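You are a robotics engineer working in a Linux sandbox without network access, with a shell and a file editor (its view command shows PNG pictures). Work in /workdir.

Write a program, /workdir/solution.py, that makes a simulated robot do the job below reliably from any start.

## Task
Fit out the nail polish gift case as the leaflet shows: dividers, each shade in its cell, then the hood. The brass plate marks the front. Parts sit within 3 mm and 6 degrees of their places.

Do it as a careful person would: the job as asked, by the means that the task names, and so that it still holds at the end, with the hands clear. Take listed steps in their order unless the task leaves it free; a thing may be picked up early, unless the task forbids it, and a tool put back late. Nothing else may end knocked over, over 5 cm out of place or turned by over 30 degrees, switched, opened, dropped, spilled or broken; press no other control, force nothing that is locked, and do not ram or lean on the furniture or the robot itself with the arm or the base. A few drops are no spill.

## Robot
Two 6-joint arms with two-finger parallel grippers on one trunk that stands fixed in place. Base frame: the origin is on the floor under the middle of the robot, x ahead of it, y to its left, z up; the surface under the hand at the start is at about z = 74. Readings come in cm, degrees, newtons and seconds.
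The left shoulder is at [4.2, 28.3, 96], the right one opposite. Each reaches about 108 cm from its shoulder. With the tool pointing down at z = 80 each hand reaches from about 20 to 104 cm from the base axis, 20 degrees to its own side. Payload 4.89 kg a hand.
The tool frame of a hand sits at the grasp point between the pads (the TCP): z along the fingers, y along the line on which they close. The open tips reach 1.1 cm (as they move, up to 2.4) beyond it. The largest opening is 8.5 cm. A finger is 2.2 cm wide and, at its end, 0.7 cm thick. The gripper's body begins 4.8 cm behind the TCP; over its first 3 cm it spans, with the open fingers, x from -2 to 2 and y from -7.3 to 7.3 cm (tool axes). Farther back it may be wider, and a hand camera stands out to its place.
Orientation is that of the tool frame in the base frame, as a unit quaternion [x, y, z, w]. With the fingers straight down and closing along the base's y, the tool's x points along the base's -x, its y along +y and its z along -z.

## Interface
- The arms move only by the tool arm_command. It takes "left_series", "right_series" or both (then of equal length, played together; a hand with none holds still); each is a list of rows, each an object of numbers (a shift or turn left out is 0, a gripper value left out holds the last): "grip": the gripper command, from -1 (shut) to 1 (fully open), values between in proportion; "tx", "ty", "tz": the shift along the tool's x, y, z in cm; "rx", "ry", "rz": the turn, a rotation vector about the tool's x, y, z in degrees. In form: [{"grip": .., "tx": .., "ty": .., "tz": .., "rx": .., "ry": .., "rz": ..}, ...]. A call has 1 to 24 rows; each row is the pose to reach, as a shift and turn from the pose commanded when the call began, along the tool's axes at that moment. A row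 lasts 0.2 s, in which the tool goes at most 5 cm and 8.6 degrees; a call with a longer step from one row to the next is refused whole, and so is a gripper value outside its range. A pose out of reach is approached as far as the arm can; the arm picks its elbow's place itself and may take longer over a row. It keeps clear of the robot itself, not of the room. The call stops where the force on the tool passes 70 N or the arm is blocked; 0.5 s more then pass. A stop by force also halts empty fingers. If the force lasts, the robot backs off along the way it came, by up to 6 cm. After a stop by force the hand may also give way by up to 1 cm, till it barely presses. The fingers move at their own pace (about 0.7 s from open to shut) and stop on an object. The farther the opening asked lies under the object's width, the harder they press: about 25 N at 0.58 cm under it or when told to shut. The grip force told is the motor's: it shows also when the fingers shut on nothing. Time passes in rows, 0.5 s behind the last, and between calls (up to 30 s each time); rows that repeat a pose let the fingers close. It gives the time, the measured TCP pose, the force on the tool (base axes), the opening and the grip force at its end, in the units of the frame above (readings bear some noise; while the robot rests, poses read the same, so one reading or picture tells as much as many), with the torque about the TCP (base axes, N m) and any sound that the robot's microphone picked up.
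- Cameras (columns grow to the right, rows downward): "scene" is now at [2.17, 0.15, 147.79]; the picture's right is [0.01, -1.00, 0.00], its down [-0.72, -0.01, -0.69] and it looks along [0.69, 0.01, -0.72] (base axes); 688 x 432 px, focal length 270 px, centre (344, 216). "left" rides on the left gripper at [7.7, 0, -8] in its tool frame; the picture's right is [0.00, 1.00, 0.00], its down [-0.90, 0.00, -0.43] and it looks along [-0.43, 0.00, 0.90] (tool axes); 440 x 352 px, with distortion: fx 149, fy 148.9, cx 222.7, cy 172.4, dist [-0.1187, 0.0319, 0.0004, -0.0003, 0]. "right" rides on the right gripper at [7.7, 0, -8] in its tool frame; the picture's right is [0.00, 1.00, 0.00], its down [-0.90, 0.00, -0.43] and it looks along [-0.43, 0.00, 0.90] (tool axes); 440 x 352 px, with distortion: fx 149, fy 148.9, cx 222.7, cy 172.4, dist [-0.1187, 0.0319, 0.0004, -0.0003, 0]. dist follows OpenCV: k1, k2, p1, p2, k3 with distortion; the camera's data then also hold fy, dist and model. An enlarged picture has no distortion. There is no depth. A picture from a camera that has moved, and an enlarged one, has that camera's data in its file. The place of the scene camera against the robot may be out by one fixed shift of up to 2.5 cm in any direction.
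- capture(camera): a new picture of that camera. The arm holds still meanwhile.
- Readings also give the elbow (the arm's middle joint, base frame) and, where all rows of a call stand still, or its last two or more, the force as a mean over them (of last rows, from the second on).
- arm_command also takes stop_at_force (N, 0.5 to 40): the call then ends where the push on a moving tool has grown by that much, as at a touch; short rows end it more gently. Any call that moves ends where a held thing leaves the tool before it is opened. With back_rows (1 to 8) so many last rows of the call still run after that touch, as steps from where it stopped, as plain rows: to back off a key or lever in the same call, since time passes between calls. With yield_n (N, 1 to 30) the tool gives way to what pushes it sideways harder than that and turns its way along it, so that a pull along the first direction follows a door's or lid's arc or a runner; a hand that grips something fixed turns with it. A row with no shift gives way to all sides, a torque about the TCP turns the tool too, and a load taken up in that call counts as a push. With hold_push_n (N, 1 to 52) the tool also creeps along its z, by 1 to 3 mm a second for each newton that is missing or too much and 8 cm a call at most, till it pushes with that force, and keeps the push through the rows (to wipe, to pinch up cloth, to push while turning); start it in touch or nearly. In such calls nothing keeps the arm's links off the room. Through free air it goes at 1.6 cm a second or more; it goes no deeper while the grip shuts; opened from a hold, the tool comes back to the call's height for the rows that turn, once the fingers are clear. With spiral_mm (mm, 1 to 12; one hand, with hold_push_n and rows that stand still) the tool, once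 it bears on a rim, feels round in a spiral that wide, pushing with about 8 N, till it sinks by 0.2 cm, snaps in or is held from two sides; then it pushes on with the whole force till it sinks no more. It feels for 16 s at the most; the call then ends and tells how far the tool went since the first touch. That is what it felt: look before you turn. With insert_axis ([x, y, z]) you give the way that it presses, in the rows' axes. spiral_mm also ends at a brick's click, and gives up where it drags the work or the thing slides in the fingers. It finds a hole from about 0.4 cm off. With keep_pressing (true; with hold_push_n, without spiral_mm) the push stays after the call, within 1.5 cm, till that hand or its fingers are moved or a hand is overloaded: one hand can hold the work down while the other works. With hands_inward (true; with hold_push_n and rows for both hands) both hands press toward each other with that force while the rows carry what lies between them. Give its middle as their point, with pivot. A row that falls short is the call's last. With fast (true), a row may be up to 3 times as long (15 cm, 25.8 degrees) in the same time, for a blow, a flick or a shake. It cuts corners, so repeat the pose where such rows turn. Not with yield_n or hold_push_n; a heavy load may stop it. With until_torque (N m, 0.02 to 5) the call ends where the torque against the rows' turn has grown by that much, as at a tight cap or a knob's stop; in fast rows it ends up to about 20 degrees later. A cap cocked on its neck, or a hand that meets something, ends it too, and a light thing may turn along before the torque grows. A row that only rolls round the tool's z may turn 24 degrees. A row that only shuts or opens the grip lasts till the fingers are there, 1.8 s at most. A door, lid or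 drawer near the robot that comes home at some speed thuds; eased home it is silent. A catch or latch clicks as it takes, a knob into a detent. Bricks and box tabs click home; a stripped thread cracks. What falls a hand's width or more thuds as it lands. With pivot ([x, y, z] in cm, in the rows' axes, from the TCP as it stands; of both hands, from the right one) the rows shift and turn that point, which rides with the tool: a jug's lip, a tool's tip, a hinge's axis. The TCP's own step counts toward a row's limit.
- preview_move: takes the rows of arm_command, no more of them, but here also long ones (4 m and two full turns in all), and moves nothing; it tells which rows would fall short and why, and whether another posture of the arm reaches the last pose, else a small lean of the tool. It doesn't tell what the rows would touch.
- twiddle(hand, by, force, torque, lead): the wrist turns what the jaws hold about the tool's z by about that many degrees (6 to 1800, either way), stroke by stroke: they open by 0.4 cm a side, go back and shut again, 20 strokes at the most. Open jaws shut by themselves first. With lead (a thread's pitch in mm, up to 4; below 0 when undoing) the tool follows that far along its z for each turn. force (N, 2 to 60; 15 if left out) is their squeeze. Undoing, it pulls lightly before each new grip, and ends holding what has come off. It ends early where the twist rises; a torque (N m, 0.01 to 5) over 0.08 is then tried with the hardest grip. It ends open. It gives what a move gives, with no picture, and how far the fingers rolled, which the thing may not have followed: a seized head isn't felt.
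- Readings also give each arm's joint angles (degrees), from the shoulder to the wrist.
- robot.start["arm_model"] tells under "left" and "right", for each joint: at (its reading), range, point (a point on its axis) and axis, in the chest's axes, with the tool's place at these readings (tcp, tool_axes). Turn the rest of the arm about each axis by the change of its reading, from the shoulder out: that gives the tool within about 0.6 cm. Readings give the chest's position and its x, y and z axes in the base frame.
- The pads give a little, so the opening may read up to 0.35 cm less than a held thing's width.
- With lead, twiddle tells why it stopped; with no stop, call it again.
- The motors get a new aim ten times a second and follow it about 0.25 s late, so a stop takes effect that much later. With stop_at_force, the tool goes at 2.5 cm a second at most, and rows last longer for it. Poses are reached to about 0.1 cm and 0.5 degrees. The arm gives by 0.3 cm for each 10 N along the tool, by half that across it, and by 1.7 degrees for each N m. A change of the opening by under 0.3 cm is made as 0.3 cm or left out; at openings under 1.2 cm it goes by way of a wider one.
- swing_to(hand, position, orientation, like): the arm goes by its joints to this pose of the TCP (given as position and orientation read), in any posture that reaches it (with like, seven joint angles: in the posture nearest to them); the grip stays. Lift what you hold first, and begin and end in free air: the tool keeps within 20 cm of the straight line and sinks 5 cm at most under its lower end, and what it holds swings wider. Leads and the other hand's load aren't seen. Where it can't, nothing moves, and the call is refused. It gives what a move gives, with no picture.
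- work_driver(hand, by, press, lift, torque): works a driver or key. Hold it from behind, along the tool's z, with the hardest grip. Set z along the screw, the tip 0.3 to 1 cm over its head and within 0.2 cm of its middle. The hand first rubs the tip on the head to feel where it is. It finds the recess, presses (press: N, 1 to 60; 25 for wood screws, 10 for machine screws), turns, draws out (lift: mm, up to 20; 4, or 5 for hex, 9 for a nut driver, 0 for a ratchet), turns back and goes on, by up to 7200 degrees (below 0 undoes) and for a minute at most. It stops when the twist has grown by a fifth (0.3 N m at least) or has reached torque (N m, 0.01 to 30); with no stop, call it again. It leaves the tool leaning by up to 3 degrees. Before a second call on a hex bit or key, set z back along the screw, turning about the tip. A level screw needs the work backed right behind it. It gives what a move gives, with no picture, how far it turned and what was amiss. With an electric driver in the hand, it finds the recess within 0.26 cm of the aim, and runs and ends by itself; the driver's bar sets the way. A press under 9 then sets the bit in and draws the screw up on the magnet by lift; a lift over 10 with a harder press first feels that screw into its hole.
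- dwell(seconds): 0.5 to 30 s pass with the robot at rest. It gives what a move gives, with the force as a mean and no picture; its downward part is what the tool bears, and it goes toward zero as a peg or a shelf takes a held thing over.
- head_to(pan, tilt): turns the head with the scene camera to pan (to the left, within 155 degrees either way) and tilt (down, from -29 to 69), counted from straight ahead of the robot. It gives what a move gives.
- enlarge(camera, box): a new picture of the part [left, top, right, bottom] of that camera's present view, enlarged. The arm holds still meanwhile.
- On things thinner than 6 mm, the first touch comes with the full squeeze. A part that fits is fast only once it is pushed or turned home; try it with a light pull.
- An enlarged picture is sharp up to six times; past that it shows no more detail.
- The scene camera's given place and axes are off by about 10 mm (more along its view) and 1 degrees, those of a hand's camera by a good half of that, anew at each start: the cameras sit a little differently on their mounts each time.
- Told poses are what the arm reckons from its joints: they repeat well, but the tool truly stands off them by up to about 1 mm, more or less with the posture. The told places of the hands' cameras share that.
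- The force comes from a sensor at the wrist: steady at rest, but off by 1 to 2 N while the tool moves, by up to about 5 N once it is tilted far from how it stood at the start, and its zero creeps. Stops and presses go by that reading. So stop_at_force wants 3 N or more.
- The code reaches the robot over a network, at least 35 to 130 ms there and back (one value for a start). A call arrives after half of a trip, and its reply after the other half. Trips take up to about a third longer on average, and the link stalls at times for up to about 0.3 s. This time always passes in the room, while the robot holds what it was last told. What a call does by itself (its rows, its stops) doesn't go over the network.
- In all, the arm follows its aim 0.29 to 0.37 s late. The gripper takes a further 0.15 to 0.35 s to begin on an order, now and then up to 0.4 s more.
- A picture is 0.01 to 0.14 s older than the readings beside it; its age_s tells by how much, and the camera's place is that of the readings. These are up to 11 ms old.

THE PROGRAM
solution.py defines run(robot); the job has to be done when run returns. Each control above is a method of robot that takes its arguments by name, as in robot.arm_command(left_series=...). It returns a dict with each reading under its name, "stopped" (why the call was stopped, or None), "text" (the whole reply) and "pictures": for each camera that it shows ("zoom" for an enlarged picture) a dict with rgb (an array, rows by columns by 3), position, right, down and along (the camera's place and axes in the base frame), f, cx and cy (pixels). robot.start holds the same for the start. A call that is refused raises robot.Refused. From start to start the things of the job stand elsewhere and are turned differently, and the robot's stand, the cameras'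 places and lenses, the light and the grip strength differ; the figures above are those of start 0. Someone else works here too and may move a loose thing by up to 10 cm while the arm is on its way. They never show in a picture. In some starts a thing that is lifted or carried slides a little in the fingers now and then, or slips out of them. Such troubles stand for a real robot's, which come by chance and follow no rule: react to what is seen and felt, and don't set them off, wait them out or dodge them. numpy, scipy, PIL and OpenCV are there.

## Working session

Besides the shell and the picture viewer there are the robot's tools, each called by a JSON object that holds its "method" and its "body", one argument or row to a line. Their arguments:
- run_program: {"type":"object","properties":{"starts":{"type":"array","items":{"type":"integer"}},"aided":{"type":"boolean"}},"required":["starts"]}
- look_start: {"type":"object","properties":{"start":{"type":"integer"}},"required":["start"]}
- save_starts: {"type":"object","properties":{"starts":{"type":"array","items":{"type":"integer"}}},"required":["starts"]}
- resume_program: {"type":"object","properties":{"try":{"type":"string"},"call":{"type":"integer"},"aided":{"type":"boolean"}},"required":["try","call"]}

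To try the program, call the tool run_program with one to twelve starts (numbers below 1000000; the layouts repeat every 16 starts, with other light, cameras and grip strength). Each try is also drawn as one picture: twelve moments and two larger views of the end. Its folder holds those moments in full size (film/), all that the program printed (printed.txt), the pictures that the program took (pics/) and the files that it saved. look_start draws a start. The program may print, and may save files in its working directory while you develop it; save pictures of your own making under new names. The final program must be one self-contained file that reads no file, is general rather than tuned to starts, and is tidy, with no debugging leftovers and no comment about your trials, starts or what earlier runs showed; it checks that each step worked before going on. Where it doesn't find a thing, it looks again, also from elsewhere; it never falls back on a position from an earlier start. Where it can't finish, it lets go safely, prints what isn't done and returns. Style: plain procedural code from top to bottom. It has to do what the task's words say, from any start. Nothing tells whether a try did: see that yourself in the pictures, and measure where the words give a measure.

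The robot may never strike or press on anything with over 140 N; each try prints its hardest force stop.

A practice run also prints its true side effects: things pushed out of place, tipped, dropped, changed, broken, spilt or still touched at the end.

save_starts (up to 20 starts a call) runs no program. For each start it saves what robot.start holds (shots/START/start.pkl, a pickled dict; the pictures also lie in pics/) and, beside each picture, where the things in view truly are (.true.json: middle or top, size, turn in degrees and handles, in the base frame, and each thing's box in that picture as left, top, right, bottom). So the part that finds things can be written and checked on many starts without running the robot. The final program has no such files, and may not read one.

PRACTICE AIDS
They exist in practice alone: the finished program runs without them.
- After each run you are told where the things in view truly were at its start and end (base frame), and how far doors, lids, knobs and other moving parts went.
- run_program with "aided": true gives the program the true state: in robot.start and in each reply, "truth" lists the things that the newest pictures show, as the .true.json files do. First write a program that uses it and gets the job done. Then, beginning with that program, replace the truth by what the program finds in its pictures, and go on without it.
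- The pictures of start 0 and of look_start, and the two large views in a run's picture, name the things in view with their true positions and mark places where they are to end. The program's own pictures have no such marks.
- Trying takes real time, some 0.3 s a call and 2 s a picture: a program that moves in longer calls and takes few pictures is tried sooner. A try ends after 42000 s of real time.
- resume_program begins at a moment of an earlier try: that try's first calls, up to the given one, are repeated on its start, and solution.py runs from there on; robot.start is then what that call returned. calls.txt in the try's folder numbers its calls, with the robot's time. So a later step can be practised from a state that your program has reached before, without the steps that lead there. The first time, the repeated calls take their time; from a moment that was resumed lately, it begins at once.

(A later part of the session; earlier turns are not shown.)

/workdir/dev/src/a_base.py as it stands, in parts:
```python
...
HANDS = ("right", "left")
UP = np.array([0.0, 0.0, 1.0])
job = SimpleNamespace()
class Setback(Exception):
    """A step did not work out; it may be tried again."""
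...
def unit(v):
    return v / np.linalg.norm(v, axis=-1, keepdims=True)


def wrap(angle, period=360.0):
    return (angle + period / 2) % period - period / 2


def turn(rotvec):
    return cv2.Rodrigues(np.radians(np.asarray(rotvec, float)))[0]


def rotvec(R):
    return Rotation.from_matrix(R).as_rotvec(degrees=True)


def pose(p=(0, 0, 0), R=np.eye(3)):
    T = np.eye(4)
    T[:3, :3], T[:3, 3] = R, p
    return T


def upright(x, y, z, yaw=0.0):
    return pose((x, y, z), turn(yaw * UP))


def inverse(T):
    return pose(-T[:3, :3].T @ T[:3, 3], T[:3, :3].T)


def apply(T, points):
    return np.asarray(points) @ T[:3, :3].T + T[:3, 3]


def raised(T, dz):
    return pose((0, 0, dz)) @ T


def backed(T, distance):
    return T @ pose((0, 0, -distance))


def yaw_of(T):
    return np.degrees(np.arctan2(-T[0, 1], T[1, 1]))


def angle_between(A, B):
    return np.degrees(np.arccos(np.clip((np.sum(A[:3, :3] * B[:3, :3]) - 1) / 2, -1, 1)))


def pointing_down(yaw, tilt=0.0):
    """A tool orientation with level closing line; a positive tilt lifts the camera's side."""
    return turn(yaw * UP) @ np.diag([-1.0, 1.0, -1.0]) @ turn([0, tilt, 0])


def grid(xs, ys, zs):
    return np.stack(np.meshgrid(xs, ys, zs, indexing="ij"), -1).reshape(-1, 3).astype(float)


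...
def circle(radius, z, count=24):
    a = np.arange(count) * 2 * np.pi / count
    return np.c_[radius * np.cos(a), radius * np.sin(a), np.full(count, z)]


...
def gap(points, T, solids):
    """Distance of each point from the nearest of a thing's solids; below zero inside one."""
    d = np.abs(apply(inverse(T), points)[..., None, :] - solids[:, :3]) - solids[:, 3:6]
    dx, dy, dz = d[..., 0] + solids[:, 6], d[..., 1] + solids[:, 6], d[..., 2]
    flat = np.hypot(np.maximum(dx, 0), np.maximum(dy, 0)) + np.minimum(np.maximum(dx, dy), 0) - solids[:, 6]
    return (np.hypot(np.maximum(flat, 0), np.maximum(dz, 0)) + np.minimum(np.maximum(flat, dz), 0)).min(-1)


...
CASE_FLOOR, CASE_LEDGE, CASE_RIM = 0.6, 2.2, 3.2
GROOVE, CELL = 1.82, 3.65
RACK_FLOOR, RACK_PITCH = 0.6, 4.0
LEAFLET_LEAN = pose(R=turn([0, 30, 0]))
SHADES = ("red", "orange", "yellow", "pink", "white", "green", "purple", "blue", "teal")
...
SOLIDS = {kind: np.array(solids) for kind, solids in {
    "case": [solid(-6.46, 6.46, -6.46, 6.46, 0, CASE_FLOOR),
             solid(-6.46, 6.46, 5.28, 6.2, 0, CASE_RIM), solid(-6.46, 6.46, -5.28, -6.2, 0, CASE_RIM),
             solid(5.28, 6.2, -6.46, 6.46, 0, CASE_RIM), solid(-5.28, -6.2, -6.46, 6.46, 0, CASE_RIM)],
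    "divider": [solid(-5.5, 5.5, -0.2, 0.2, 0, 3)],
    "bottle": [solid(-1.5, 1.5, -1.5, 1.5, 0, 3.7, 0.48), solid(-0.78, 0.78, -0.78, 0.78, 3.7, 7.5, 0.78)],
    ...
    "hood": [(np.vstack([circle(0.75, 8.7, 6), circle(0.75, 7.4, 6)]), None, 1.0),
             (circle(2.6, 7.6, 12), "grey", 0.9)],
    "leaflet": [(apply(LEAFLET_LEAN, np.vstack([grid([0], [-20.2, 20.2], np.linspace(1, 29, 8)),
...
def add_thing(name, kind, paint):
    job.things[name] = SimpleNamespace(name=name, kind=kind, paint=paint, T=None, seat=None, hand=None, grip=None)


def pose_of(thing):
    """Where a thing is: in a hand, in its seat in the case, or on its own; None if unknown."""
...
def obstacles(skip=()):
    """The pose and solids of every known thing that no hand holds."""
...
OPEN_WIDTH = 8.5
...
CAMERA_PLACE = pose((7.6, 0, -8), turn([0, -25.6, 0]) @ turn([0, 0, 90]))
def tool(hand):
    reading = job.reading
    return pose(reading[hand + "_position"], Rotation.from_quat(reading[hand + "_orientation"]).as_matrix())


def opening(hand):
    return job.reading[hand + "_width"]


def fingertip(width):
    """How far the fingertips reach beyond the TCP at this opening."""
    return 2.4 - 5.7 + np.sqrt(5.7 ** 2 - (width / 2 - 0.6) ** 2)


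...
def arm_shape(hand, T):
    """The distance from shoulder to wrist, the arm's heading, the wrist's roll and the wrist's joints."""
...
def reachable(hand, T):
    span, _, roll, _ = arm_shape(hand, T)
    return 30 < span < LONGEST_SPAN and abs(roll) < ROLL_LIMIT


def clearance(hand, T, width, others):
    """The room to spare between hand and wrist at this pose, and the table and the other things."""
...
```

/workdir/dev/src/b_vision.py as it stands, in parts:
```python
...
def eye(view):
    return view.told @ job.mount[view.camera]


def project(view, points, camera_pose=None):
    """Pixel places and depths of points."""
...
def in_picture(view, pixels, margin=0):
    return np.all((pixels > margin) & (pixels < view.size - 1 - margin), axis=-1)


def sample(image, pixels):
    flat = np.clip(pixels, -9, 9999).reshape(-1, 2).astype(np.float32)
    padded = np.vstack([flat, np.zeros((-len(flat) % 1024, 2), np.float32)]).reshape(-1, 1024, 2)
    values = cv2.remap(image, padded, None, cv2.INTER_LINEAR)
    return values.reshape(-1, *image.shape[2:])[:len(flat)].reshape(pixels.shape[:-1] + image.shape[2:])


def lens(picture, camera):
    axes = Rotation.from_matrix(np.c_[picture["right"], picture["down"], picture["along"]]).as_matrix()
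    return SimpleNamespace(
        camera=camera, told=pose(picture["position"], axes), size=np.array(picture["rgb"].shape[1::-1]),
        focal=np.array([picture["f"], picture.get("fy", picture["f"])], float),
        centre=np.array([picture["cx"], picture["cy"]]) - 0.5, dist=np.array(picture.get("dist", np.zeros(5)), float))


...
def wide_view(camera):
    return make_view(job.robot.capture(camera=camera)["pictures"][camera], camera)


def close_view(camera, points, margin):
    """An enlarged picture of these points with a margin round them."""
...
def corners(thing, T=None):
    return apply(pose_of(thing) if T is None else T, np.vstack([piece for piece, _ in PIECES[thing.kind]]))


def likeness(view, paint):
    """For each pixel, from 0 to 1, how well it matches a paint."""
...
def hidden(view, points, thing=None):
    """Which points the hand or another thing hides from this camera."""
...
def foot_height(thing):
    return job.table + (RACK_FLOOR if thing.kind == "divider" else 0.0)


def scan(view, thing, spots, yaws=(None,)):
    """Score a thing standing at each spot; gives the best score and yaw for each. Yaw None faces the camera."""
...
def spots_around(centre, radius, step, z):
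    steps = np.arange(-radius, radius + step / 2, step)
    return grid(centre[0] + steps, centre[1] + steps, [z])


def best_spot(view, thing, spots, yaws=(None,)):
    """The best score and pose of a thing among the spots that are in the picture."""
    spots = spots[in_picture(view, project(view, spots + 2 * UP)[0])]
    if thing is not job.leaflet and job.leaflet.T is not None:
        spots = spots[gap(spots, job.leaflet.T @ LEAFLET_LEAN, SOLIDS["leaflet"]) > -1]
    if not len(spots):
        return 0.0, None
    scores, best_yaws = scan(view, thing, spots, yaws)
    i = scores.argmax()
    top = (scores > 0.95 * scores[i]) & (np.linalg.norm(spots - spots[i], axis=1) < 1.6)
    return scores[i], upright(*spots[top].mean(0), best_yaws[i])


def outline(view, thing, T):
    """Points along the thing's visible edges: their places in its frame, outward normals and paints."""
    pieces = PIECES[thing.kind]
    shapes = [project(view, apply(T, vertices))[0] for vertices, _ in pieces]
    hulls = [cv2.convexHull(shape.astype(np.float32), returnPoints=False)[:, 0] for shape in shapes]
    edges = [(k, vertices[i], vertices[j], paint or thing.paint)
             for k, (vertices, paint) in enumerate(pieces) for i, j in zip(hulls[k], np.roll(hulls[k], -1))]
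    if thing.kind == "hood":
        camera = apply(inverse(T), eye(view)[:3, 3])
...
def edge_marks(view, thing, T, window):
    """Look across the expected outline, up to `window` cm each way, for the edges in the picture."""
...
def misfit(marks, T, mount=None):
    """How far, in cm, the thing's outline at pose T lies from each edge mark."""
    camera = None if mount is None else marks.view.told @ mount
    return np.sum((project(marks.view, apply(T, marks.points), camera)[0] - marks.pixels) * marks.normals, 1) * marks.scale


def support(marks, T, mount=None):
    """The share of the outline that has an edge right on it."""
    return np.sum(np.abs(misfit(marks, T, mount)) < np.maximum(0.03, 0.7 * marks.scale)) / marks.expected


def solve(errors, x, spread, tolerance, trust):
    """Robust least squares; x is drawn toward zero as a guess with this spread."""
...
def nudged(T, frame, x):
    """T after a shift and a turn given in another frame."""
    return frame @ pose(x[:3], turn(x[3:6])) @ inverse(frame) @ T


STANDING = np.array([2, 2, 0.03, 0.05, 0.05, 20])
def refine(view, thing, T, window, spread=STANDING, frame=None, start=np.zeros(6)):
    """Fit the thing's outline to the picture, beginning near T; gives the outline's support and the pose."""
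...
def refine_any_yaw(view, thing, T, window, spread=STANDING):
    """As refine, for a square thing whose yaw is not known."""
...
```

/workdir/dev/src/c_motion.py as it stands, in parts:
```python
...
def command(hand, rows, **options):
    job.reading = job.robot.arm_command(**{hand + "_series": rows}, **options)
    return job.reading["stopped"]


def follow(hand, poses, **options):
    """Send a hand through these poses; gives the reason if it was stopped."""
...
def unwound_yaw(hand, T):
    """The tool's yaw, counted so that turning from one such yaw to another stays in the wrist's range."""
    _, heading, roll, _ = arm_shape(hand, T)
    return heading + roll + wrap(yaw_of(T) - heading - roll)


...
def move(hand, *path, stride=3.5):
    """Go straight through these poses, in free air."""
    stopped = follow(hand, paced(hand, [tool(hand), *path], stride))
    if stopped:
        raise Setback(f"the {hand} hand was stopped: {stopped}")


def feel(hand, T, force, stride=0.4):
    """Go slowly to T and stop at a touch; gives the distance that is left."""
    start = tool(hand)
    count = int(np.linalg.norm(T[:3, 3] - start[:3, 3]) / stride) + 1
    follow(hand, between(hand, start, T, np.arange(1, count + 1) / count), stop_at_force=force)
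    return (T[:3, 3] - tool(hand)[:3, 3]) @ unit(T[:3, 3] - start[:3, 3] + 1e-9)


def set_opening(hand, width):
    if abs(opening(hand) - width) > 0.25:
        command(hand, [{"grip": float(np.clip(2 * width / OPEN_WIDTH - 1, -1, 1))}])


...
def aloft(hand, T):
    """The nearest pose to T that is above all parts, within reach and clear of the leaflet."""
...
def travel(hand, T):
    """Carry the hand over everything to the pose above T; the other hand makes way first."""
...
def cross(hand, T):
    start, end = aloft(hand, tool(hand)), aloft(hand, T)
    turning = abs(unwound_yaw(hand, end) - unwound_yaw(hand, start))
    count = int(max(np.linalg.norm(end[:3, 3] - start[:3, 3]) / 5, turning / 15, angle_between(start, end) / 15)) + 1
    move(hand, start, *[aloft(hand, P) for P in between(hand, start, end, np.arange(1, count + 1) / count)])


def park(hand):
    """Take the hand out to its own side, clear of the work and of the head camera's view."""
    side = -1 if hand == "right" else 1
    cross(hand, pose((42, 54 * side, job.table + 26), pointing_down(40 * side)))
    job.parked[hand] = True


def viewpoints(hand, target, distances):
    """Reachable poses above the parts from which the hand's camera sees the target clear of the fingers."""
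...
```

```bash
cd /workdir/dev
python3 - <<'E'
import re
p='src/b_vision.py'; s=open(p).read()
old=s[s.index('def best_spot'):s.index('def outline')]
new='''def best_spot(view, thing, spots, yaws=(None,)):
    """The best score and pose of a thing among the spots that are in the picture."""
    pixels = project(view, spots + 2.8 * UP)[0]
    keep = in_picture(view, pixels)
    if thing.kind == "divider":
        keep &= sample(likeness(view, thing.paint), pixels) > 0.2
    spots = spots[keep]
    if thing is not job.leaflet and job.leaflet.T is not None:
        spots = spots[gap(spots, job.leaflet.T @ LEAFLET_LEAN, SOLIDS["leaflet"]) > -1]
    if not len(spots):
        return 0.0, None
    scores, best_yaws = scan(view, thing, spots, yaws)
    i = scores.argmax()
    top = (scores >= 0.95 * scores[i]) & (np.linalg.norm(spots - spots[i], axis=1) < 1.6)
    return scores[i], upright(*spots[top].mean(0), best_yaws[i])


'''
s=s.replace(old,new); open(p,'w').write(s)
p='src/a_base.py'; s=open(p).read()
s=s.replace('''             (circle(2.6, 7.6, 12), "grey", 0.9)],''','''             (circle(2.6, 7.6, 12), "grey", 0.9), (grid([-0.3, 0.3], [-1.6, -2.4], [8.7]), "black", -0.8)],''')
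open(p,'w').write(s)
p='src/c_motion.py'; s=open(p).read()
s=s.replace('''def set_opening(''','''def settle(hand, T, foot, play):
    """Repeat small moves until the load's foot, given in the tool frame, lies as it would with the tool at T."""
    goal = T @ foot
    for _ in range(10):
        now = tool(hand)
        off = inverse(goal) @ now @ foot
        if angle_between(now, T) > 0.5 or abs(yaw_of(off)) > play[2]:
            follow(hand, [nudged(T, goal, [0, 0, 0, 0, 0, 2.0]), T, T])
        elif np.any(np.abs(off[:2, 3]) > play[:2]):
            there = pose(goal[:3, 3] - (now @ foot)[:3, 3]) @ now
            follow(hand, [nudged(there, goal, [0.25, 0.25, 0.1, 0, 0, 0]), there, there])
        else:
            return


def set_opening(''')
open(p,'w').write(s)
E
cat > src/d_survey.py <<'E'


# ------------------------------------------------------------------ looking over the table

# The spacing of the spots and the yaws at which each kind of thing is looked for.
SEARCH = {"case": (1.0, range(0, 90, 8)), "divider": (0.2, range(0, 180, 3)), "bottle": (0.4, (None,)), "hood": (0.4, (None,))}
LIKELY = 0.4
ANY_POSE = np.array([2, 2, 1, 1.5, 1.5, 20])


def loose_things():
    return [thing for thing in job.things.values() if thing.kind in SEARCH and thing.seat is None and not thing.hand]


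def search(views, thing, centre, radius):
    """The likeliest pose of a standing thing round a place, or None."""
    step, yaws = SEARCH[thing.kind]
    spots = spots_around(centre, radius, step, foot_height(thing))
    if thing.kind == "divider":
        twins = [other for other in job.things.values() if other.paint == thing.paint and other.seat is not None]
        if twins:
            spots = spots[np.abs(apply(inverse(job.case.T), spots)[:, :2]).max(1) > 7]
    score, T = max((best_spot(view, thing, spots, yaws) for view in views), key=lambda found: found[0])
    return T if score > LIKELY else None


def head_views():
    for hand in HANDS:
        if not job.parked[hand]:
            park(hand)
    return [close_view("scene", grid([42, 114], [y - 30, y + 30], [job.table, job.table + 8]), 0) for y in (-40, -8, 24)]


def find_leaflet():
    view = close_view("scene", grid([96, 122], [-36, 32], [job.table, job.table + 28]), 0)
    spots = grid(np.arange(85, 120), np.arange(-35, 25), [job.table])
    score, T = best_spot(view, job.leaflet, spots, range(-24, 25, 4))
    if score < LIKELY:
        raise Setback("the leaflet is not in sight")
    job.leaflet.T = refine(view, job.leaflet, T, 1.5, [2, 2, 1.5, 1, 1, 10])[1]


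def find_dividers(views, dividers):
    """Give each divider its own place among those that show its paint."""
    spots = spots_around((79, -6), 66, 0.4, job.table + RACK_FLOOR)
    spots = spots[(np.abs(spots[:, 0] - 79) < 39) & (np.abs(apply(inverse(job.case.T), spots)[:, :2]).max(1) > 7)]
    for thing in dividers:
        score, T = max((best_spot(view, thing, spots, range(0, 180, 6)) for view in views), key=lambda found: found[0])
        thing.T = T if score > LIKELY else None
        if thing.T is not None:
            spots = spots[gap(spots, T, SOLIDS["divider"]) > 2]


def survey(views):
    """Find all loose parts in the head camera's pictures."""
    parts = [thing for thing in loose_things() if thing is not job.case]
    for thing in parts:
        if thing.kind != "divider":
            thing.T = search(views, thing, (79, -6), 66)
    find_dividers(views, [thing for thing in parts if thing.kind == "divider"])


def match_yaw(T, like):
    """The pose T of a square thing, turned by quarters to lie nearest to another."""
    return T @ upright(0, 0, 0, 90 * round(wrap(yaw_of(like) - yaw_of(T)) / 90))


def fit_anew(view, thing, T, spread):
    if thing.kind in ("bottle", "hood"):
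        return refine_any_yaw(view, thing, T, 0.7, spread)
    return refine(view, thing, T, 1.0 if thing is job.case else 0.5, spread)


ENOUGH = {"case": 0.55, "divider": 0.5, "bottle": 0.5, "hood": 0.3}


def sight(hand, thing, spread=STANDING):
    """Measure a loose thing with a hand's camera, looking round if it has moved; gives the picture or None."""
    guess = thing.T
    for attempt in range(2):
        if attempt:
            guess = search([wide_view(hand)], thing, thing.T[:3, 3], 15)
            if guess is None:
                break
        view = close_view(hand, corners(thing, guess), 2.0)
        share, T = refine(view, thing, guess, 0.5, spread)
        if share < ENOUGH[thing.kind] + 0.2:
            guess = search([view], thing, guess[:3, 3], 2.4)
            if guess is not None:
                share, T = max((share, T), fit_anew(view, thing, guess, spread), key=lambda fit: fit[0])
        if share > ENOUGH[thing.kind]:
            thing.T = match_yaw(T, thing.T) if thing is job.case else T
            return view
    return None


# ------------------------------------------------------------------ the cameras and the case's front

def facing(camera_place, wall):
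    """The sine of the angle at which a camera sees a wall of the case."""
    return -unit(apply(inverse(wall), camera_place) - [0, -6.46, 1.1])[..., 1]


def walls():
    return [job.case.T @ upright(0, 0, 0, 90 * quarter) for quarter in range(4)]


def varied_viewpoints(hand):
    """Poses that show the case from each side that can be reached, and at several leans."""
    poses = viewpoints(hand, job.case.T[:3, 3] + 2 * UP, (22, 27))
    if not poses:
        raise Setback(f"the {hand} hand cannot get a view of the case")
    cameras = np.array([T @ CAMERA_PLACE for T in poses])
    chosen = {int(np.minimum(facing(cameras[:, :3, 3], wall), 0.62).argmax()) for wall in walls()}
    while len(chosen) < min(7, len(poses)):
        apart = [min(angle_between(camera, cameras[i]) + 2 * np.linalg.norm(camera[:3, 3] - cameras[i, :3, 3]) for i in chosen)
                 for camera in cameras]
        chosen.add(int(np.argmax(apart)))
    return sorted((poses[i] for i in chosen), key=lambda T: unwound_yaw(hand, T))


def adjust_mount(camera, sightings, mount_spread, case_spread):
    """Correct a camera's place, and the case's, so that all sightings agree; gives the support of each."""
    case, first = job.case, upright(*job.case.T[:2, 3], job.table, yaw_of(job.case.T))
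    marks = [edge_marks(view, case, T, 0.1) for view, T in sightings]
    x = np.zeros(12)
    for tolerance in (1.0, 0.3, 0.1, 0.03, 0.02):
        if tolerance == 0.02:
            marks = [edge_marks(view, case, case.T, 0.1) or old for (view, _), old in zip(sightings, marks)]

        def errors(x):
            T, mount = first @ pose(x[:3], turn(x[3:6])), pose(x[6:9], turn(x[9:]))
            return np.concatenate([misfit(m, T, mount) for m in marks])

        x = solve(errors, x, np.r_[case_spread, mount_spread], tolerance, 6e4 * len(marks))
        case.T, job.mount[camera] = first @ pose(x[:3], turn(x[3:6])), pose(x[6:9], turn(x[9:]))
    return [support(m, case.T) for m in marks]


def hover_over(hand, place):
    """Bring the hand high over a place, its camera on the robot's side."""
    heading = np.degrees(np.arctan2(*(place - job.shoulder[hand])[1::-1]))
    R = pointing_down(heading)
    travel(hand, pose(place + R @ [6, 0, -24], R))


def study_case(hand):
    """Look at the case from all round to learn how the hand's camera sits; gives the pictures."""
    set_opening(hand, OPEN_WIDTH)
    hover_over(hand, job.case.T[:3, 3])
    if not sight(hand, job.case, ANY_POSE):
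        raise Setback("the case is not where the head camera showed it")
    sightings = []
    for T in varied_viewpoints(hand):
        travel(hand, T)
        view = sight(hand, job.case, ANY_POSE)
        if view:
            sightings.append((view, job.case.T))
            job.case.T = upright(*job.case.T[:2, 3], job.table, yaw_of(job.case.T))
    if len(sightings) < 3:
        raise Setback("the case was seen from too few sides")
    shares = adjust_mount(hand, sightings, [0.6] * 6, [3, 3, 0.3, 0.1, 0.1, 10])
    if np.sort(shares)[1] < 0.45:
        job.mount[hand] = np.eye(4)
        raise Setback("the views of the case do not agree")
    job.table = job.case.T[2, 3]
    return [view for view, _ in sightings]


def align_head_camera(views):
    """Correct the head camera's place so that it shows the case where the hands saw it."""
    fits = []
    for view in views:
        T = search([view], job.case, job.case.T[:3, 3], 12)
        if T is not None:
            fits.append((*refine(view, job.case, match_yaw(T, job.case.T), 1.0, ANY_POSE), view))
    if not fits:
        raise Setback("the head camera does not show the case")
    _, T, view = max(fits, key=lambda fit: fit[0])
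    adjust_mount("scene", [(view, T)], [1.3, 1.3, 1.8, 1, 1, 1], [1e-3] * 6)


def turn_to_front(views):
    """Turn the case's frame so that its front is the wall with the brass plate."""
    def yellowness(view, wall, xs):
        points = apply(wall, grid(xs, [-6.5], [0.85, 1.1, 1.35]))
        pixels = project(view, points)[0]
        red, green, blue = sample(view.rgb, pixels)[in_picture(view, pixels) & ~hidden(view, points, job.case)].T
        return np.median((green - blue) / np.maximum(red - blue, 0.03)) if len(red) > 11 else np.nan

    evidence = []
    for wall in walls():
        seen = [yellowness(view, wall, np.linspace(-1.9, 1.9, 10)) - yellowness(view, wall, [-5, -4.4, -3.8, -3.2, 3.2, 3.8, 4.4, 5])
                for view in views if facing(eye(view)[:3, 3], wall) > 0.3]
        evidence.append(np.nanmedian(seen) if np.isfinite(seen).any() else 0.15)
    second, best = np.sort(evidence)[-2:]
    if best < 0.15 or best - second < 0.06:
        raise Setback("the brass plate is not in sight")
    job.case.T = walls()[int(np.argmax(evidence))]


def get_bearings():
    views = head_views()
    find_leaflet()
    job.case.T = search(views, job.case, (79, -6), 50)
    if job.case.T is None:
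        raise Setback("the case is not in sight")
    close_ups = study_case("right")
    views = head_views()
    align_head_camera(views)
    find_leaflet()
    survey(views)
    turn_to_front(close_ups + views)
    study_case("left")
E
cat > src/e_plan.py <<'E'


# ------------------------------------------------------------------ choosing a grip

# For each kind of part: its width where it is held, the openings for taking it and for letting go, the
# places of the pads on it, the turns that leave it the same, and the play allowed over its seat (x, y, yaw).
HOLDS = {
    "divider": SimpleNamespace(width=0.4, wide=2.0, ajar=1.3, xs=(0, -0.3, 0.3, -3.7, 3.7), z=2.3, yaws=(0, 180),
                               turns=(0, 180), lift=3.5, play=np.array([0.035, 0.02, 0.16])),
    "bottle": SimpleNamespace(width=1.5, wide=3.2, ajar=2.3, xs=(0,), z=6.2, yaws=range(0, 360, 15),
                              turns=(0, 90, 180, 270), lift=7.0, play=np.array([0.06, 0.06, 0.6])),
    "hood": SimpleNamespace(width=2.2, wide=3.9, ajar=3.2, xs=(0,), z=8.25, yaws=range(0, 360, 15),
                            turns=(0, 90, 180, 270), lift=7.0, play=np.array([0.035, 0.035, 0.2])),
}
PAD = 1.1
LOOK_BACK = 6.0


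def grips(thing):
    """Ways to hold a standing thing: the tool's pose in its frame, and how awkward each is."""
    hold = HOLDS[thing.kind]
    for tilt in (0, 12, -12, 24, -24, 35, 45):
        a = np.radians(tilt)
        z = hold.z + PAD * (np.cos(a) + abs(np.sin(a)) - 1)
        for yaw in hold.yaws:
            for x in hold.xs:
                grip = backed(pose((x, 0, z), pointing_down(yaw, tilt)), fingertip(hold.width) - PAD)
                yield grip, abs(tilt) / (12 if tilt > 0 else 8) + abs(x)


def strain(hand, thing, T):
    """How near its limits the arm is when it lifts or lowers a thing at tool pose T; None beyond them."""
    poses = T, raised(T, HOLDS[thing.kind].lift)
    if not all(reachable(hand, P) for P in poses):
        return None
    return max(0.0, arm_shape(hand, poses[1])[0] - 77.5) / 3


def roomy(hand, thing, T, width, others):
    return all(clearance(hand, P, w, others) > 0 for P, w in ((T, width), (T, HOLDS[thing.kind].width), (raised(T, 1.5), width)))


def choose_grip(thing, source, goal, hands=HANDS):
    """The best hand and grip for taking a thing from one pose to another; None if there is none."""
    hold = HOLDS[thing.kind]
    options = []
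    for hand in hands:
        here = tool(hand)
        for grip, cost in grips(thing):
            take = source @ grip
            start = strain(hand, thing, take)
            if start is None:
                continue
            cost += start + angle_between(here, take) / 120 + (0.6 if job.parked[hand] else 0)
            for quarter in hold.turns:
                put = goal @ upright(0, 0, 0, quarter) @ grip
                end = strain(hand, thing, put)
                if end is not None:
                    options.append((cost + end + abs(unwound_yaw(hand, put) - unwound_yaw(hand, take)) / 200, hand, grip, put))
    others = obstacles(skip=[thing])
    for _, hand, grip, put in sorted(options, key=lambda option: option[0]):
        take = source @ grip
        if (roomy(hand, thing, take, hold.wide, others) and clearance(hand, backed(take, 3), hold.wide, others) > 0
                and roomy(hand, thing, put, hold.ajar, others)):
            return hand, grip
    return None


def choose_turn(thing, goal):
    """The goal, turned in the way that suits the hand which holds the thing; None if it cannot get there."""
    hand, hold, others = thing.hand, HOLDS[thing.kind], obstacles()
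    options = []
    for quarter in hold.turns:
        turned = goal @ upright(0, 0, 0, quarter)
        put = turned @ thing.grip
        end = strain(hand, thing, put)
        if end is not None and roomy(hand, thing, put, hold.ajar, others):
            options.append((end + abs(unwound_yaw(hand, put) - unwound_yaw(hand, tool(hand))) / 200, turned))
    return min(options, key=lambda option: option[0])[1] if options else None


def free_spots(thing):
    """Bare places on the table where a thing could stand, the handiest first."""
    spots = grid(np.arange(50, 92, 3), np.arange(-56, 42, 3), [job.table])
    room = np.min([gap(spots + UP, T, solids) for T, solids in obstacles(skip=[thing])], axis=0)
    size = np.linalg.norm(SOLIDS[thing.kind][0, 3:5])
    spots = spots[(room > size + 4) & (np.abs(apply(inverse(job.case.T), spots)[:, :2]).max(1) > size + 10)]
    return [upright(*spot) for spot in spots[np.argsort(np.linalg.norm(spots[:, :2] - [62, 0], axis=1))]]
E
cat > src/f_job.py <<'E'


# ------------------------------------------------------------------ taking and placing

def holding(thing):
    return abs(opening(thing.hand) - HOLDS[thing.kind].width) < 0.25


def measure_grip(thing, view):
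    """Fit the held thing's outline to learn how it sits between the fingers."""
    T = view.tool @ inverse(thing.grip)
    closing = view.tool[:3, 1]
    x = unit(np.cross(closing, T[:3, 2]))
    frame = pose(apply(view.tool, [0, 0, fingertip(view.width) - PAD]), np.c_[x, closing, np.cross(x, closing)])
    spread = [0.1, 0.03, 0.03, 0.1, 0.15, 0.15] if thing.kind == "divider" else [0.2, 0.04, 0.1, 0.3, 1.0, 3.0]
    share, T = refine(view, thing, T, 0.4, np.array(spread), frame)
    if share > ENOUGH[thing.kind] - 0.1:
        thing.grip = inverse(T) @ view.tool
        return True
    return False


def close_on(hand, thing):
    """Shut the fingers on the thing that stands between them and lift it."""
    grip = inverse(thing.T) @ tool(hand)
    command(hand, [{"grip": -1.0}])
    if abs(opening(hand) - HOLDS[thing.kind].width) > 0.25:
        set_opening(hand, HOLDS[thing.kind].wide)
        raise Setback("the fingers did not shut on it")
    pads = apply(grip, [0, 0, fingertip(opening(hand)) - PAD])
    if thing.kind == "divider":
        grip = upright(0, -pads[1], 0) @ pose(pads, turn(-wrap(yaw_of(grip), 180) * UP)) @ pose(-pads) @ grip
    else:
        grip = pose(-(pads @ grip[:3, 1]) * grip[:3, 1]) @ grip
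    thing.hand, thing.grip = hand, grip
    move(hand, raised(tool(hand), 1.0), raised(tool(hand), HOLDS[thing.kind].lift), stride=1.5)


def plan_pick(thing, goal):
    """A hand and grip that take the thing to its goal, or else to a place from which the next grip can."""
    plan = choose_grip(thing, thing.T, goal)
    if plan:
        return plan
    for spot in free_spots(thing)[:6]:
        plan = choose_grip(thing, spot, goal) and choose_grip(thing, thing.T, spot)
        if plan:
            return plan
    raise Setback("no hand can take it from where it is")


def pick(thing, seat):
    for _ in range(5):
        hand, grip = plan_pick(thing, job.case.T @ seat)
        look = backed(thing.T @ grip, LOOK_BACK)
        there = np.linalg.norm(tool(hand)[:3, 3] - aloft(hand, look)[:3, 3]) < 2.5 and angle_between(tool(hand), look) < 20
        if there and job.sighted is thing:
            break
        set_opening(hand, HOLDS[thing.kind].wide)
        travel(hand, look)
        if not sight(hand, thing):
            thing.T = None
            raise Setback("it is not where it was")
        job.sighted = thing
    job.sighted = None
    move(hand, backed(thing.T @ grip, 3.2), stride=2)
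    before = thing.T
    if not sight(hand, thing) or np.linalg.norm(thing.T[:3, 3] - before[:3, 3]) > 0.6:
        raise Setback("it has moved")
    if thing.kind != "divider":
        grip = upright(0, 0, 0, yaw_of(before) - yaw_of(thing.T)) @ grip
    take = thing.T @ grip
    move(hand, backed(take, 2.8))
    if feel(hand, take, 5) > 0.3:
        move(hand, backed(tool(hand), 3))
        raise Setback("the fingers met something on their way to it")
    close_on(hand, thing)


def let_go(thing):
    hand = thing.hand
    thing.T = pose_of(thing)
    set_opening(hand, HOLDS[thing.kind].ajar)
    thing.hand = None
    move(hand, raised(tool(hand), 3.0), aloft(hand, raised(tool(hand), 3.0)), stride=1.5)


def set_down(thing):
    """Stand the held thing on a bare place of the table."""
    hand = thing.hand
    for spot in free_spots(thing):
        goal = choose_turn(thing, spot)
        if goal is not None:
            travel(hand, goal @ thing.grip)
            move(hand, raised(goal @ thing.grip, 1.5), stride=2)
            feel(hand, raised(goal @ thing.grip, -0.5), 4)
            let_go(thing)
            return
    raise Setback("there is no room to set it down")


def line_up(thing, seat, height):
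    """Hold the thing this high over its seat, as a picture of both shows them."""
    hand = thing.hand
    before = job.case.T
    view = sight(hand, job.case, np.array([2, 2, 0.06, 0.1, 0.1, 20]))
    if not view:
        raise Setback("the case is not where it was")
    if not holding(thing) or not measure_grip(thing, view):
        raise Setback("it is not in the fingers as it was")
    return np.linalg.norm(job.case.T[:3, 3] - before[:3, 3]) < 1 and angle_between(job.case.T, before) < 5


def insert(thing, seat):
    hand, hold = thing.hand, HOLDS[thing.kind]
    for _ in range(3):
        goal = choose_turn(thing, job.case.T @ seat)
        if goal is None:
            set_down(thing)
            raise Setback("it has to be taken anew to reach its seat")
        turned = inverse(job.case.T) @ goal
        travel(hand, goal @ thing.grip)
        if line_up(thing, turned, 0):
            break
    depth = {"divider": 3.4, "bottle": 4.2, "hood": 2.6}[thing.kind]
    for attempt in range(6):
        over = raised(job.case.T @ turned @ thing.grip, depth)
        move(hand, raised(over, max(0.0, tool(hand)[2, 3] - over[2, 3] - 1)), over, stride=1.5)
        if not line_up(thing, turned, depth):
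            raise Setback("the case has moved")
        over = raised(job.case.T @ turned @ thing.grip, depth)
        settle(hand, over, inverse(thing.grip), hold.play)
        feel(hand, raised(tool(hand), -depth - 0.4), 6, 0.25)
        short = (inverse(job.case.T @ turned) @ pose_of(thing))[2, 3]
        if short < 0.2:
            let_go(thing)
            thing.seat = turned
            return
    raise Setback("it does not go into its seat")


# ------------------------------------------------------------------ the job

def steps():
    """The leaflet's steps: each part with its seat in the case."""
    seats = [("back pink divider", upright(0, GROOVE, CASE_FLOOR)), ("front pink divider", upright(0, -GROOVE, CASE_FLOOR)),
             ("left cream divider", upright(-GROOVE, 0, CASE_FLOOR, 90)), ("right cream divider", upright(GROOVE, 0, CASE_FLOOR, 90))]
    for row in range(3):
        for column in (2, 1, 0):
            seats.append((SHADES[3 * row + column] + " polish", upright(CELL * (column - 1), CELL * (1 - row), CASE_FLOOR)))
    return seats + [("hood", upright(0, 0, CASE_LEDGE))]


def prepare(robot):
    start = robot.start
    job.robot, job.reading, job.table, job.things, job.skins, job.sighted = robot, start, 74.0, {}, {}, None
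    job.shoulder = {hand: np.add(start["chest position"], start["arm_model"][hand]["point"][0]) for hand in HANDS}
    job.parked = dict.fromkeys(HANDS, False)
    job.mount = {camera: np.eye(4) for camera in (*HANDS, "scene")}
    job.lens = {hand: lens(start["pictures"][hand], hand) for hand in HANDS}
    add_thing("case", "case", "wood")
    add_thing("leaflet", "leaflet", "paper")
    for name, _ in steps():
        if name.endswith("divider"):
            add_thing(name, "divider", "rose" if "pink" in name else "cream")
        else:
            add_thing(name, *(("hood", "brass") if name == "hood" else ("bottle", name.split()[0])))
    job.case, job.hood, job.leaflet = job.things["case"], job.things["hood"], job.things["leaflet"]
    job.reading = robot.head_to(pan=-4, tilt=44)
    job.lens["scene"] = lens(robot.capture(camera="scene")["pictures"]["scene"], "scene")


def fit_part(thing, seat):
    for attempt in range(4):
        try:
            if not thing.hand:
                if thing.T is None:
                    survey(head_views())
                if thing.T is None:
                    raise Setback("it is not in sight")
                pick(thing, seat)
            insert(thing, seat)
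            return True
        except Setback as setback:
            print(f"{thing.name}: {setback}")
            if thing.hand and not holding(thing):
                thing.hand, thing.T = None, None
    return False


def run(robot):
    prepare(robot)
    get_bearings()
    for name, seat in steps():
        if not fit_part(job.things[name], seat):
            print("Not done:", name)
            break
    for hand in HANDS:
        park(hand)
E
cat > src/z_dev.py <<'E'


# ---- DEV TAIL
import pickle, time, traceback
np.set_printoptions(suppress=True, precision=2, linewidth=170)
_D = SimpleNamespace(n=0, log=open('dev.txt', 'w'), truth=None, calls=0, stop=None)
def _say(*a):
    print(f"[{_D.calls} t{job.reading['time_s']:.0f}]", *a, file=_D.log, flush=True)
def _p(T):
    return 'None' if T is None else f"{T[:3,3]} yaw {yaw_of(T):.2f} tilt {np.degrees(np.arccos(min(1,abs(T[2,2])))):.2f}"
class _R:
    def __init__(s, r): s.r = r; s.start = r.start; s.Refused = r.Refused
    def __getattr__(s, k):
        def f(**kw):
            o = getattr(s.r, k)(**kw); _D.calls += 1
            if o.get('stopped'): _say('   STOP', k, o['stopped'], [o.get(h + '_wrist_force') for h in HANDS if h + '_series' in kw])
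            for l in o.get('text', '').split('\n'):
                if any(w in l for w in ('sound', 'heard', 'thud', 'click', 'spiral')): _say('   TEXT', l)
            if o.get('truth'):
                old = _D.truth or {}
                new = dict(old)
                for nm in {t['name'] for t in o['truth']}:
                    ts = [t for t in o['truth'] if t['name'] == nm]
                    for t in ts:
                        c = np.array(t['centre']); prev = old.get(nm, [])
                        held = [x for x in job.things.values() if x.hand]
                        near = held and np.linalg.norm(pose_of(held[0])[:3, 3] - c) < 6.5 and held[0].kind in nm
                        if near:
                            G = inverse(tool(held[0].hand)); _say('   TRUE held', nm, 'in tool', apply(G, c), 'est', apply(inverse(held[0].grip), [0, 0, {'divider': 1.5, 'bottle': 3.73, 'hood': 4.4}[held[0].kind]]), 'yaw', t['yaw'], 'tilt', t['tilt'])
                        elif prev and min(np.linalg.norm(c - q) for q in prev) > 0.15: _say('   TRUE moved', nm, c, t['yaw'], t['tilt'])
                    new[nm] = [np.array(t['centre']) for t in ts] + (old.get(nm, [])[:3] if 'divider' in nm else [])
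                _D.truth = new
            return o
        return f
def _overlay(view, thing, T):
    im = np.clip(view.rgb[:, :, ::-1] * 150, 0, 255).astype(np.uint8).copy()
    m = edge_marks(view, thing, T, 0.08)
    for p in project(view, apply(T, outline(view, thing, T)[0]))[0]: cv2.circle(im, tuple(np.round(p * 16).astype(int)), 12, (255, 255, 0), -1, cv2.LINE_AA, 4)
    for p in (m.pixels if m else []): cv2.circle(im, tuple(np.round(p * 16).astype(int)), 12, (0, 0, 255), -1, cv2.LINE_AA, 4)
    return im
def _wrap(name, after=None, before=None):
    f = globals()[name]
    def g(*a, **k):
        if before: before(*a, **k)
        o = f(*a, **k)
        if after: after(o, *a, **k)
        return o
    globals()[name] = g
def _state(tag):
    d = {k: v for k, v in vars(job).items() if k not in ('robot', 'skins', 'reading')}
    d['reading'] = {k: v for k, v in job.reading.items() if k != 'pictures'}
    pickle.dump(d, open(f'state_{_D.calls:04d}_{tag}.pkl', 'wb'))
def _mv(view, picture, camera):
    view.n = _D.calls
    pickle.dump((picture, camera), open(f'view_{_D.calls:04d}.pkl', 'wb')); _state('v')
def _ref(o, view, thing, T, window, *a, **k):
    _say('     refine', getattr(thing, 'name', thing.kind), f'v{view.n} w{window} share {o[0]:.2f}', _p(o[1]), 'shift', (o[1] - T)[:3, 3])
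def _shot(view, thing, tag=''):
    cv2.imwrite(f'o_{view.n:04d}_{thing.kind}{tag}.jpg', _overlay(view, thing, pose_of(thing)))
_wrap('make_view', _mv); _wrap('refine', _ref)
_wrap('best_spot', lambda o, view, thing, *a: view.camera != 'scene' and _say('     scan', thing.name, f'v{view.n} {o[0]:.2f}', _p(o[1])))
_wrap('sight', lambda o, hand, thing, *a: (_say('  sight', hand, thing.name, bool(o), _p(thing.T)), o and _shot(o, thing)))
_wrap('measure_grip', lambda o, thing, view: (_say('  grip', o, 'foot in tool', inverse(thing.grip)[:3, 3], 'w', view.width), _shot(view, thing, '_held')))
_wrap('adjust_mount', lambda o, cam, *a: _say('MOUNT', cam, job.mount[cam][:3, 3], rotvec(job.mount[cam][:3, :3]), np.array(o), 'case', _p(job.case.T)))
_wrap('survey', lambda o, *a: _say('SURVEY', '; '.join(f"{t.name} {None if t.T is None else t.T[:2,3].round(1)}" for t in loose_things())))
_wrap('turn_to_front', lambda o, *a: _say('FRONT', _p(job.case.T)))
_wrap('plan_pick', lambda o, thing, *a: _say('  plan', thing.name, o[0], _p(thing.T @ o[1])))
_wrap('feel', lambda o, hand, *a: _say('  feel left', round(o, 2), job.reading[hand + '_wrist_force'], job.reading[hand + '_wrist_torque'], _p(tool(hand))))
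_wrap('settle', lambda o, hand, T, foot, play: _say('  settled', (inverse(T @ foot) @ tool(hand) @ foot)[:3, 3], round(yaw_of(inverse(T @ foot) @ tool(hand) @ foot), 2)))
_wrap('close_on', lambda o, hand, thing: _say('  closed', opening(hand), job.reading[hand + '_gripper_force'], job.reading[hand + '_wrist_force']))
_wrap('fit_part', lambda o, thing, *a: _say('PART', thing.name, o), lambda thing, *a: (_state('part'), _say('BEGIN', thing.name)))
_print = print
def print(*a, **k):
    _print(*a, **k)
    if 'file' not in k: _say('PRINT', *a)
_run = run
def run(robot):
    try: _run(_R(robot))
    except Exception: print(traceback.format_exc())
E
cat > build.sh <<'E'
#!/bin/bash
cd /workdir/dev
if [ "$1" = final ]; then cat src/[a-y]_*.py > ../solution.py; else cat src/[a-z]_*.py $1 > ../solution.py; fi
python3 -m pyflakes ../solution.py 2>/dev/null; python3 -c "import ast;ast.parse(open('/workdir/solution.py').read())"; wc -l ../solution.py
E
chmod +x build.sh; ./build.sh
```

```text
1294 ../solution.py
```

{"method": "run_program", "body": {
  "starts": [0],
  "aided": true
}}

```text
start 0: the program ran to its end; ended at 380 s after 264 calls; force stops 0; side effects: polish divider cream1 is still touched; picture: runs/008_start0/film.png
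truly, at the start (base frame, cm): gift case middle [63.4, 1.9, 75.6], turned 87.0 degrees; pink divider middle [70.5, -17.0, 76.1], turned -90.0 degrees; pink divider middle [74.5, -17.0, 76.1], turned -90.0 degrees; cream divider middle [78.5, -17.0, 76.1], turned -90.0 degrees; cream divider middle [82.5, -17.0, 76.1], turned -90.0 degrees; red polish bottle middle [84.6, 29.0, 77.7], turned 91.0 degrees; orange polish bottle middle [84.8, -6.5, 77.7], turned 173.0 degrees; yellow polish bottle middle [55.5, -15.3, 77.7], turned -153.0 degrees; pink polish bottle middle [60.2, 28.7, 77.7], turned -23.0 degrees; white polish bottle middle [72.6, 38.8, 77.7], turned -17.0 degrees; green polish bottle middle [76.0, 7.2, 77.7], turned 124.0 degrees; purple polish bottle middle [92.2, 11.1, 77.7], turned -153.0 degrees; blue polish bottle middle [82.5, 21.2, 77.7], turned 107.0 degrees; teal polish bottle middle [63.7, 16.8, 77.7], turned 32.0 degrees; clear hood middle [81.4, -37.3, 78.4], turned -133.0 degrees
truly, at the end (base frame, cm): gift case middle [63.2, 2.2, 75.6], turned 87.0 degrees; pink divider middle [61.4, 2.3, 76.1], turned -93.0 degrees; pink divider middle [65.0, 2.0, 76.1], turned -94.0 degrees; cream divider middle [78.5, -17.0, 76.1], turned -90.0 degrees; cream divider middle [41.9, -54.0, 97.8], turned -40.0 degrees; red polish bottle middle [84.6, 29.0, 77.7], turned 91.0 degrees; orange polish bottle middle [84.8, -6.5, 77.7], turned 173.0 degrees; yellow polish bottle middle [55.5, -15.3, 77.7], turned -153.0 degrees; pink polish bottle middle [60.2, 28.7, 77.7], turned -23.0 degrees; white polish bottle middle [72.6, 38.8, 77.7], turned -17.0 degrees; green polish bottle middle [76.0, 7.2, 77.7], turned 124.0 degrees; purple polish bottle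 middle [92.2, 11.1, 77.7], turned -153.0 degrees; blue polish bottle middle [82.5, 21.2, 77.7], turned 107.0 degrees; teal polish bottle middle [63.7, 16.8, 77.7], turned 32.0 degrees; clear hood middle [81.4, -37.3, 78.4], turned -133.0 degrees
left cream divider: it does not go into its seat
left cream divider: it does not go into its seat
left cream divider: it does not go into its seat
left cream divider: it does not go into its seat
Not done: left cream divider
```

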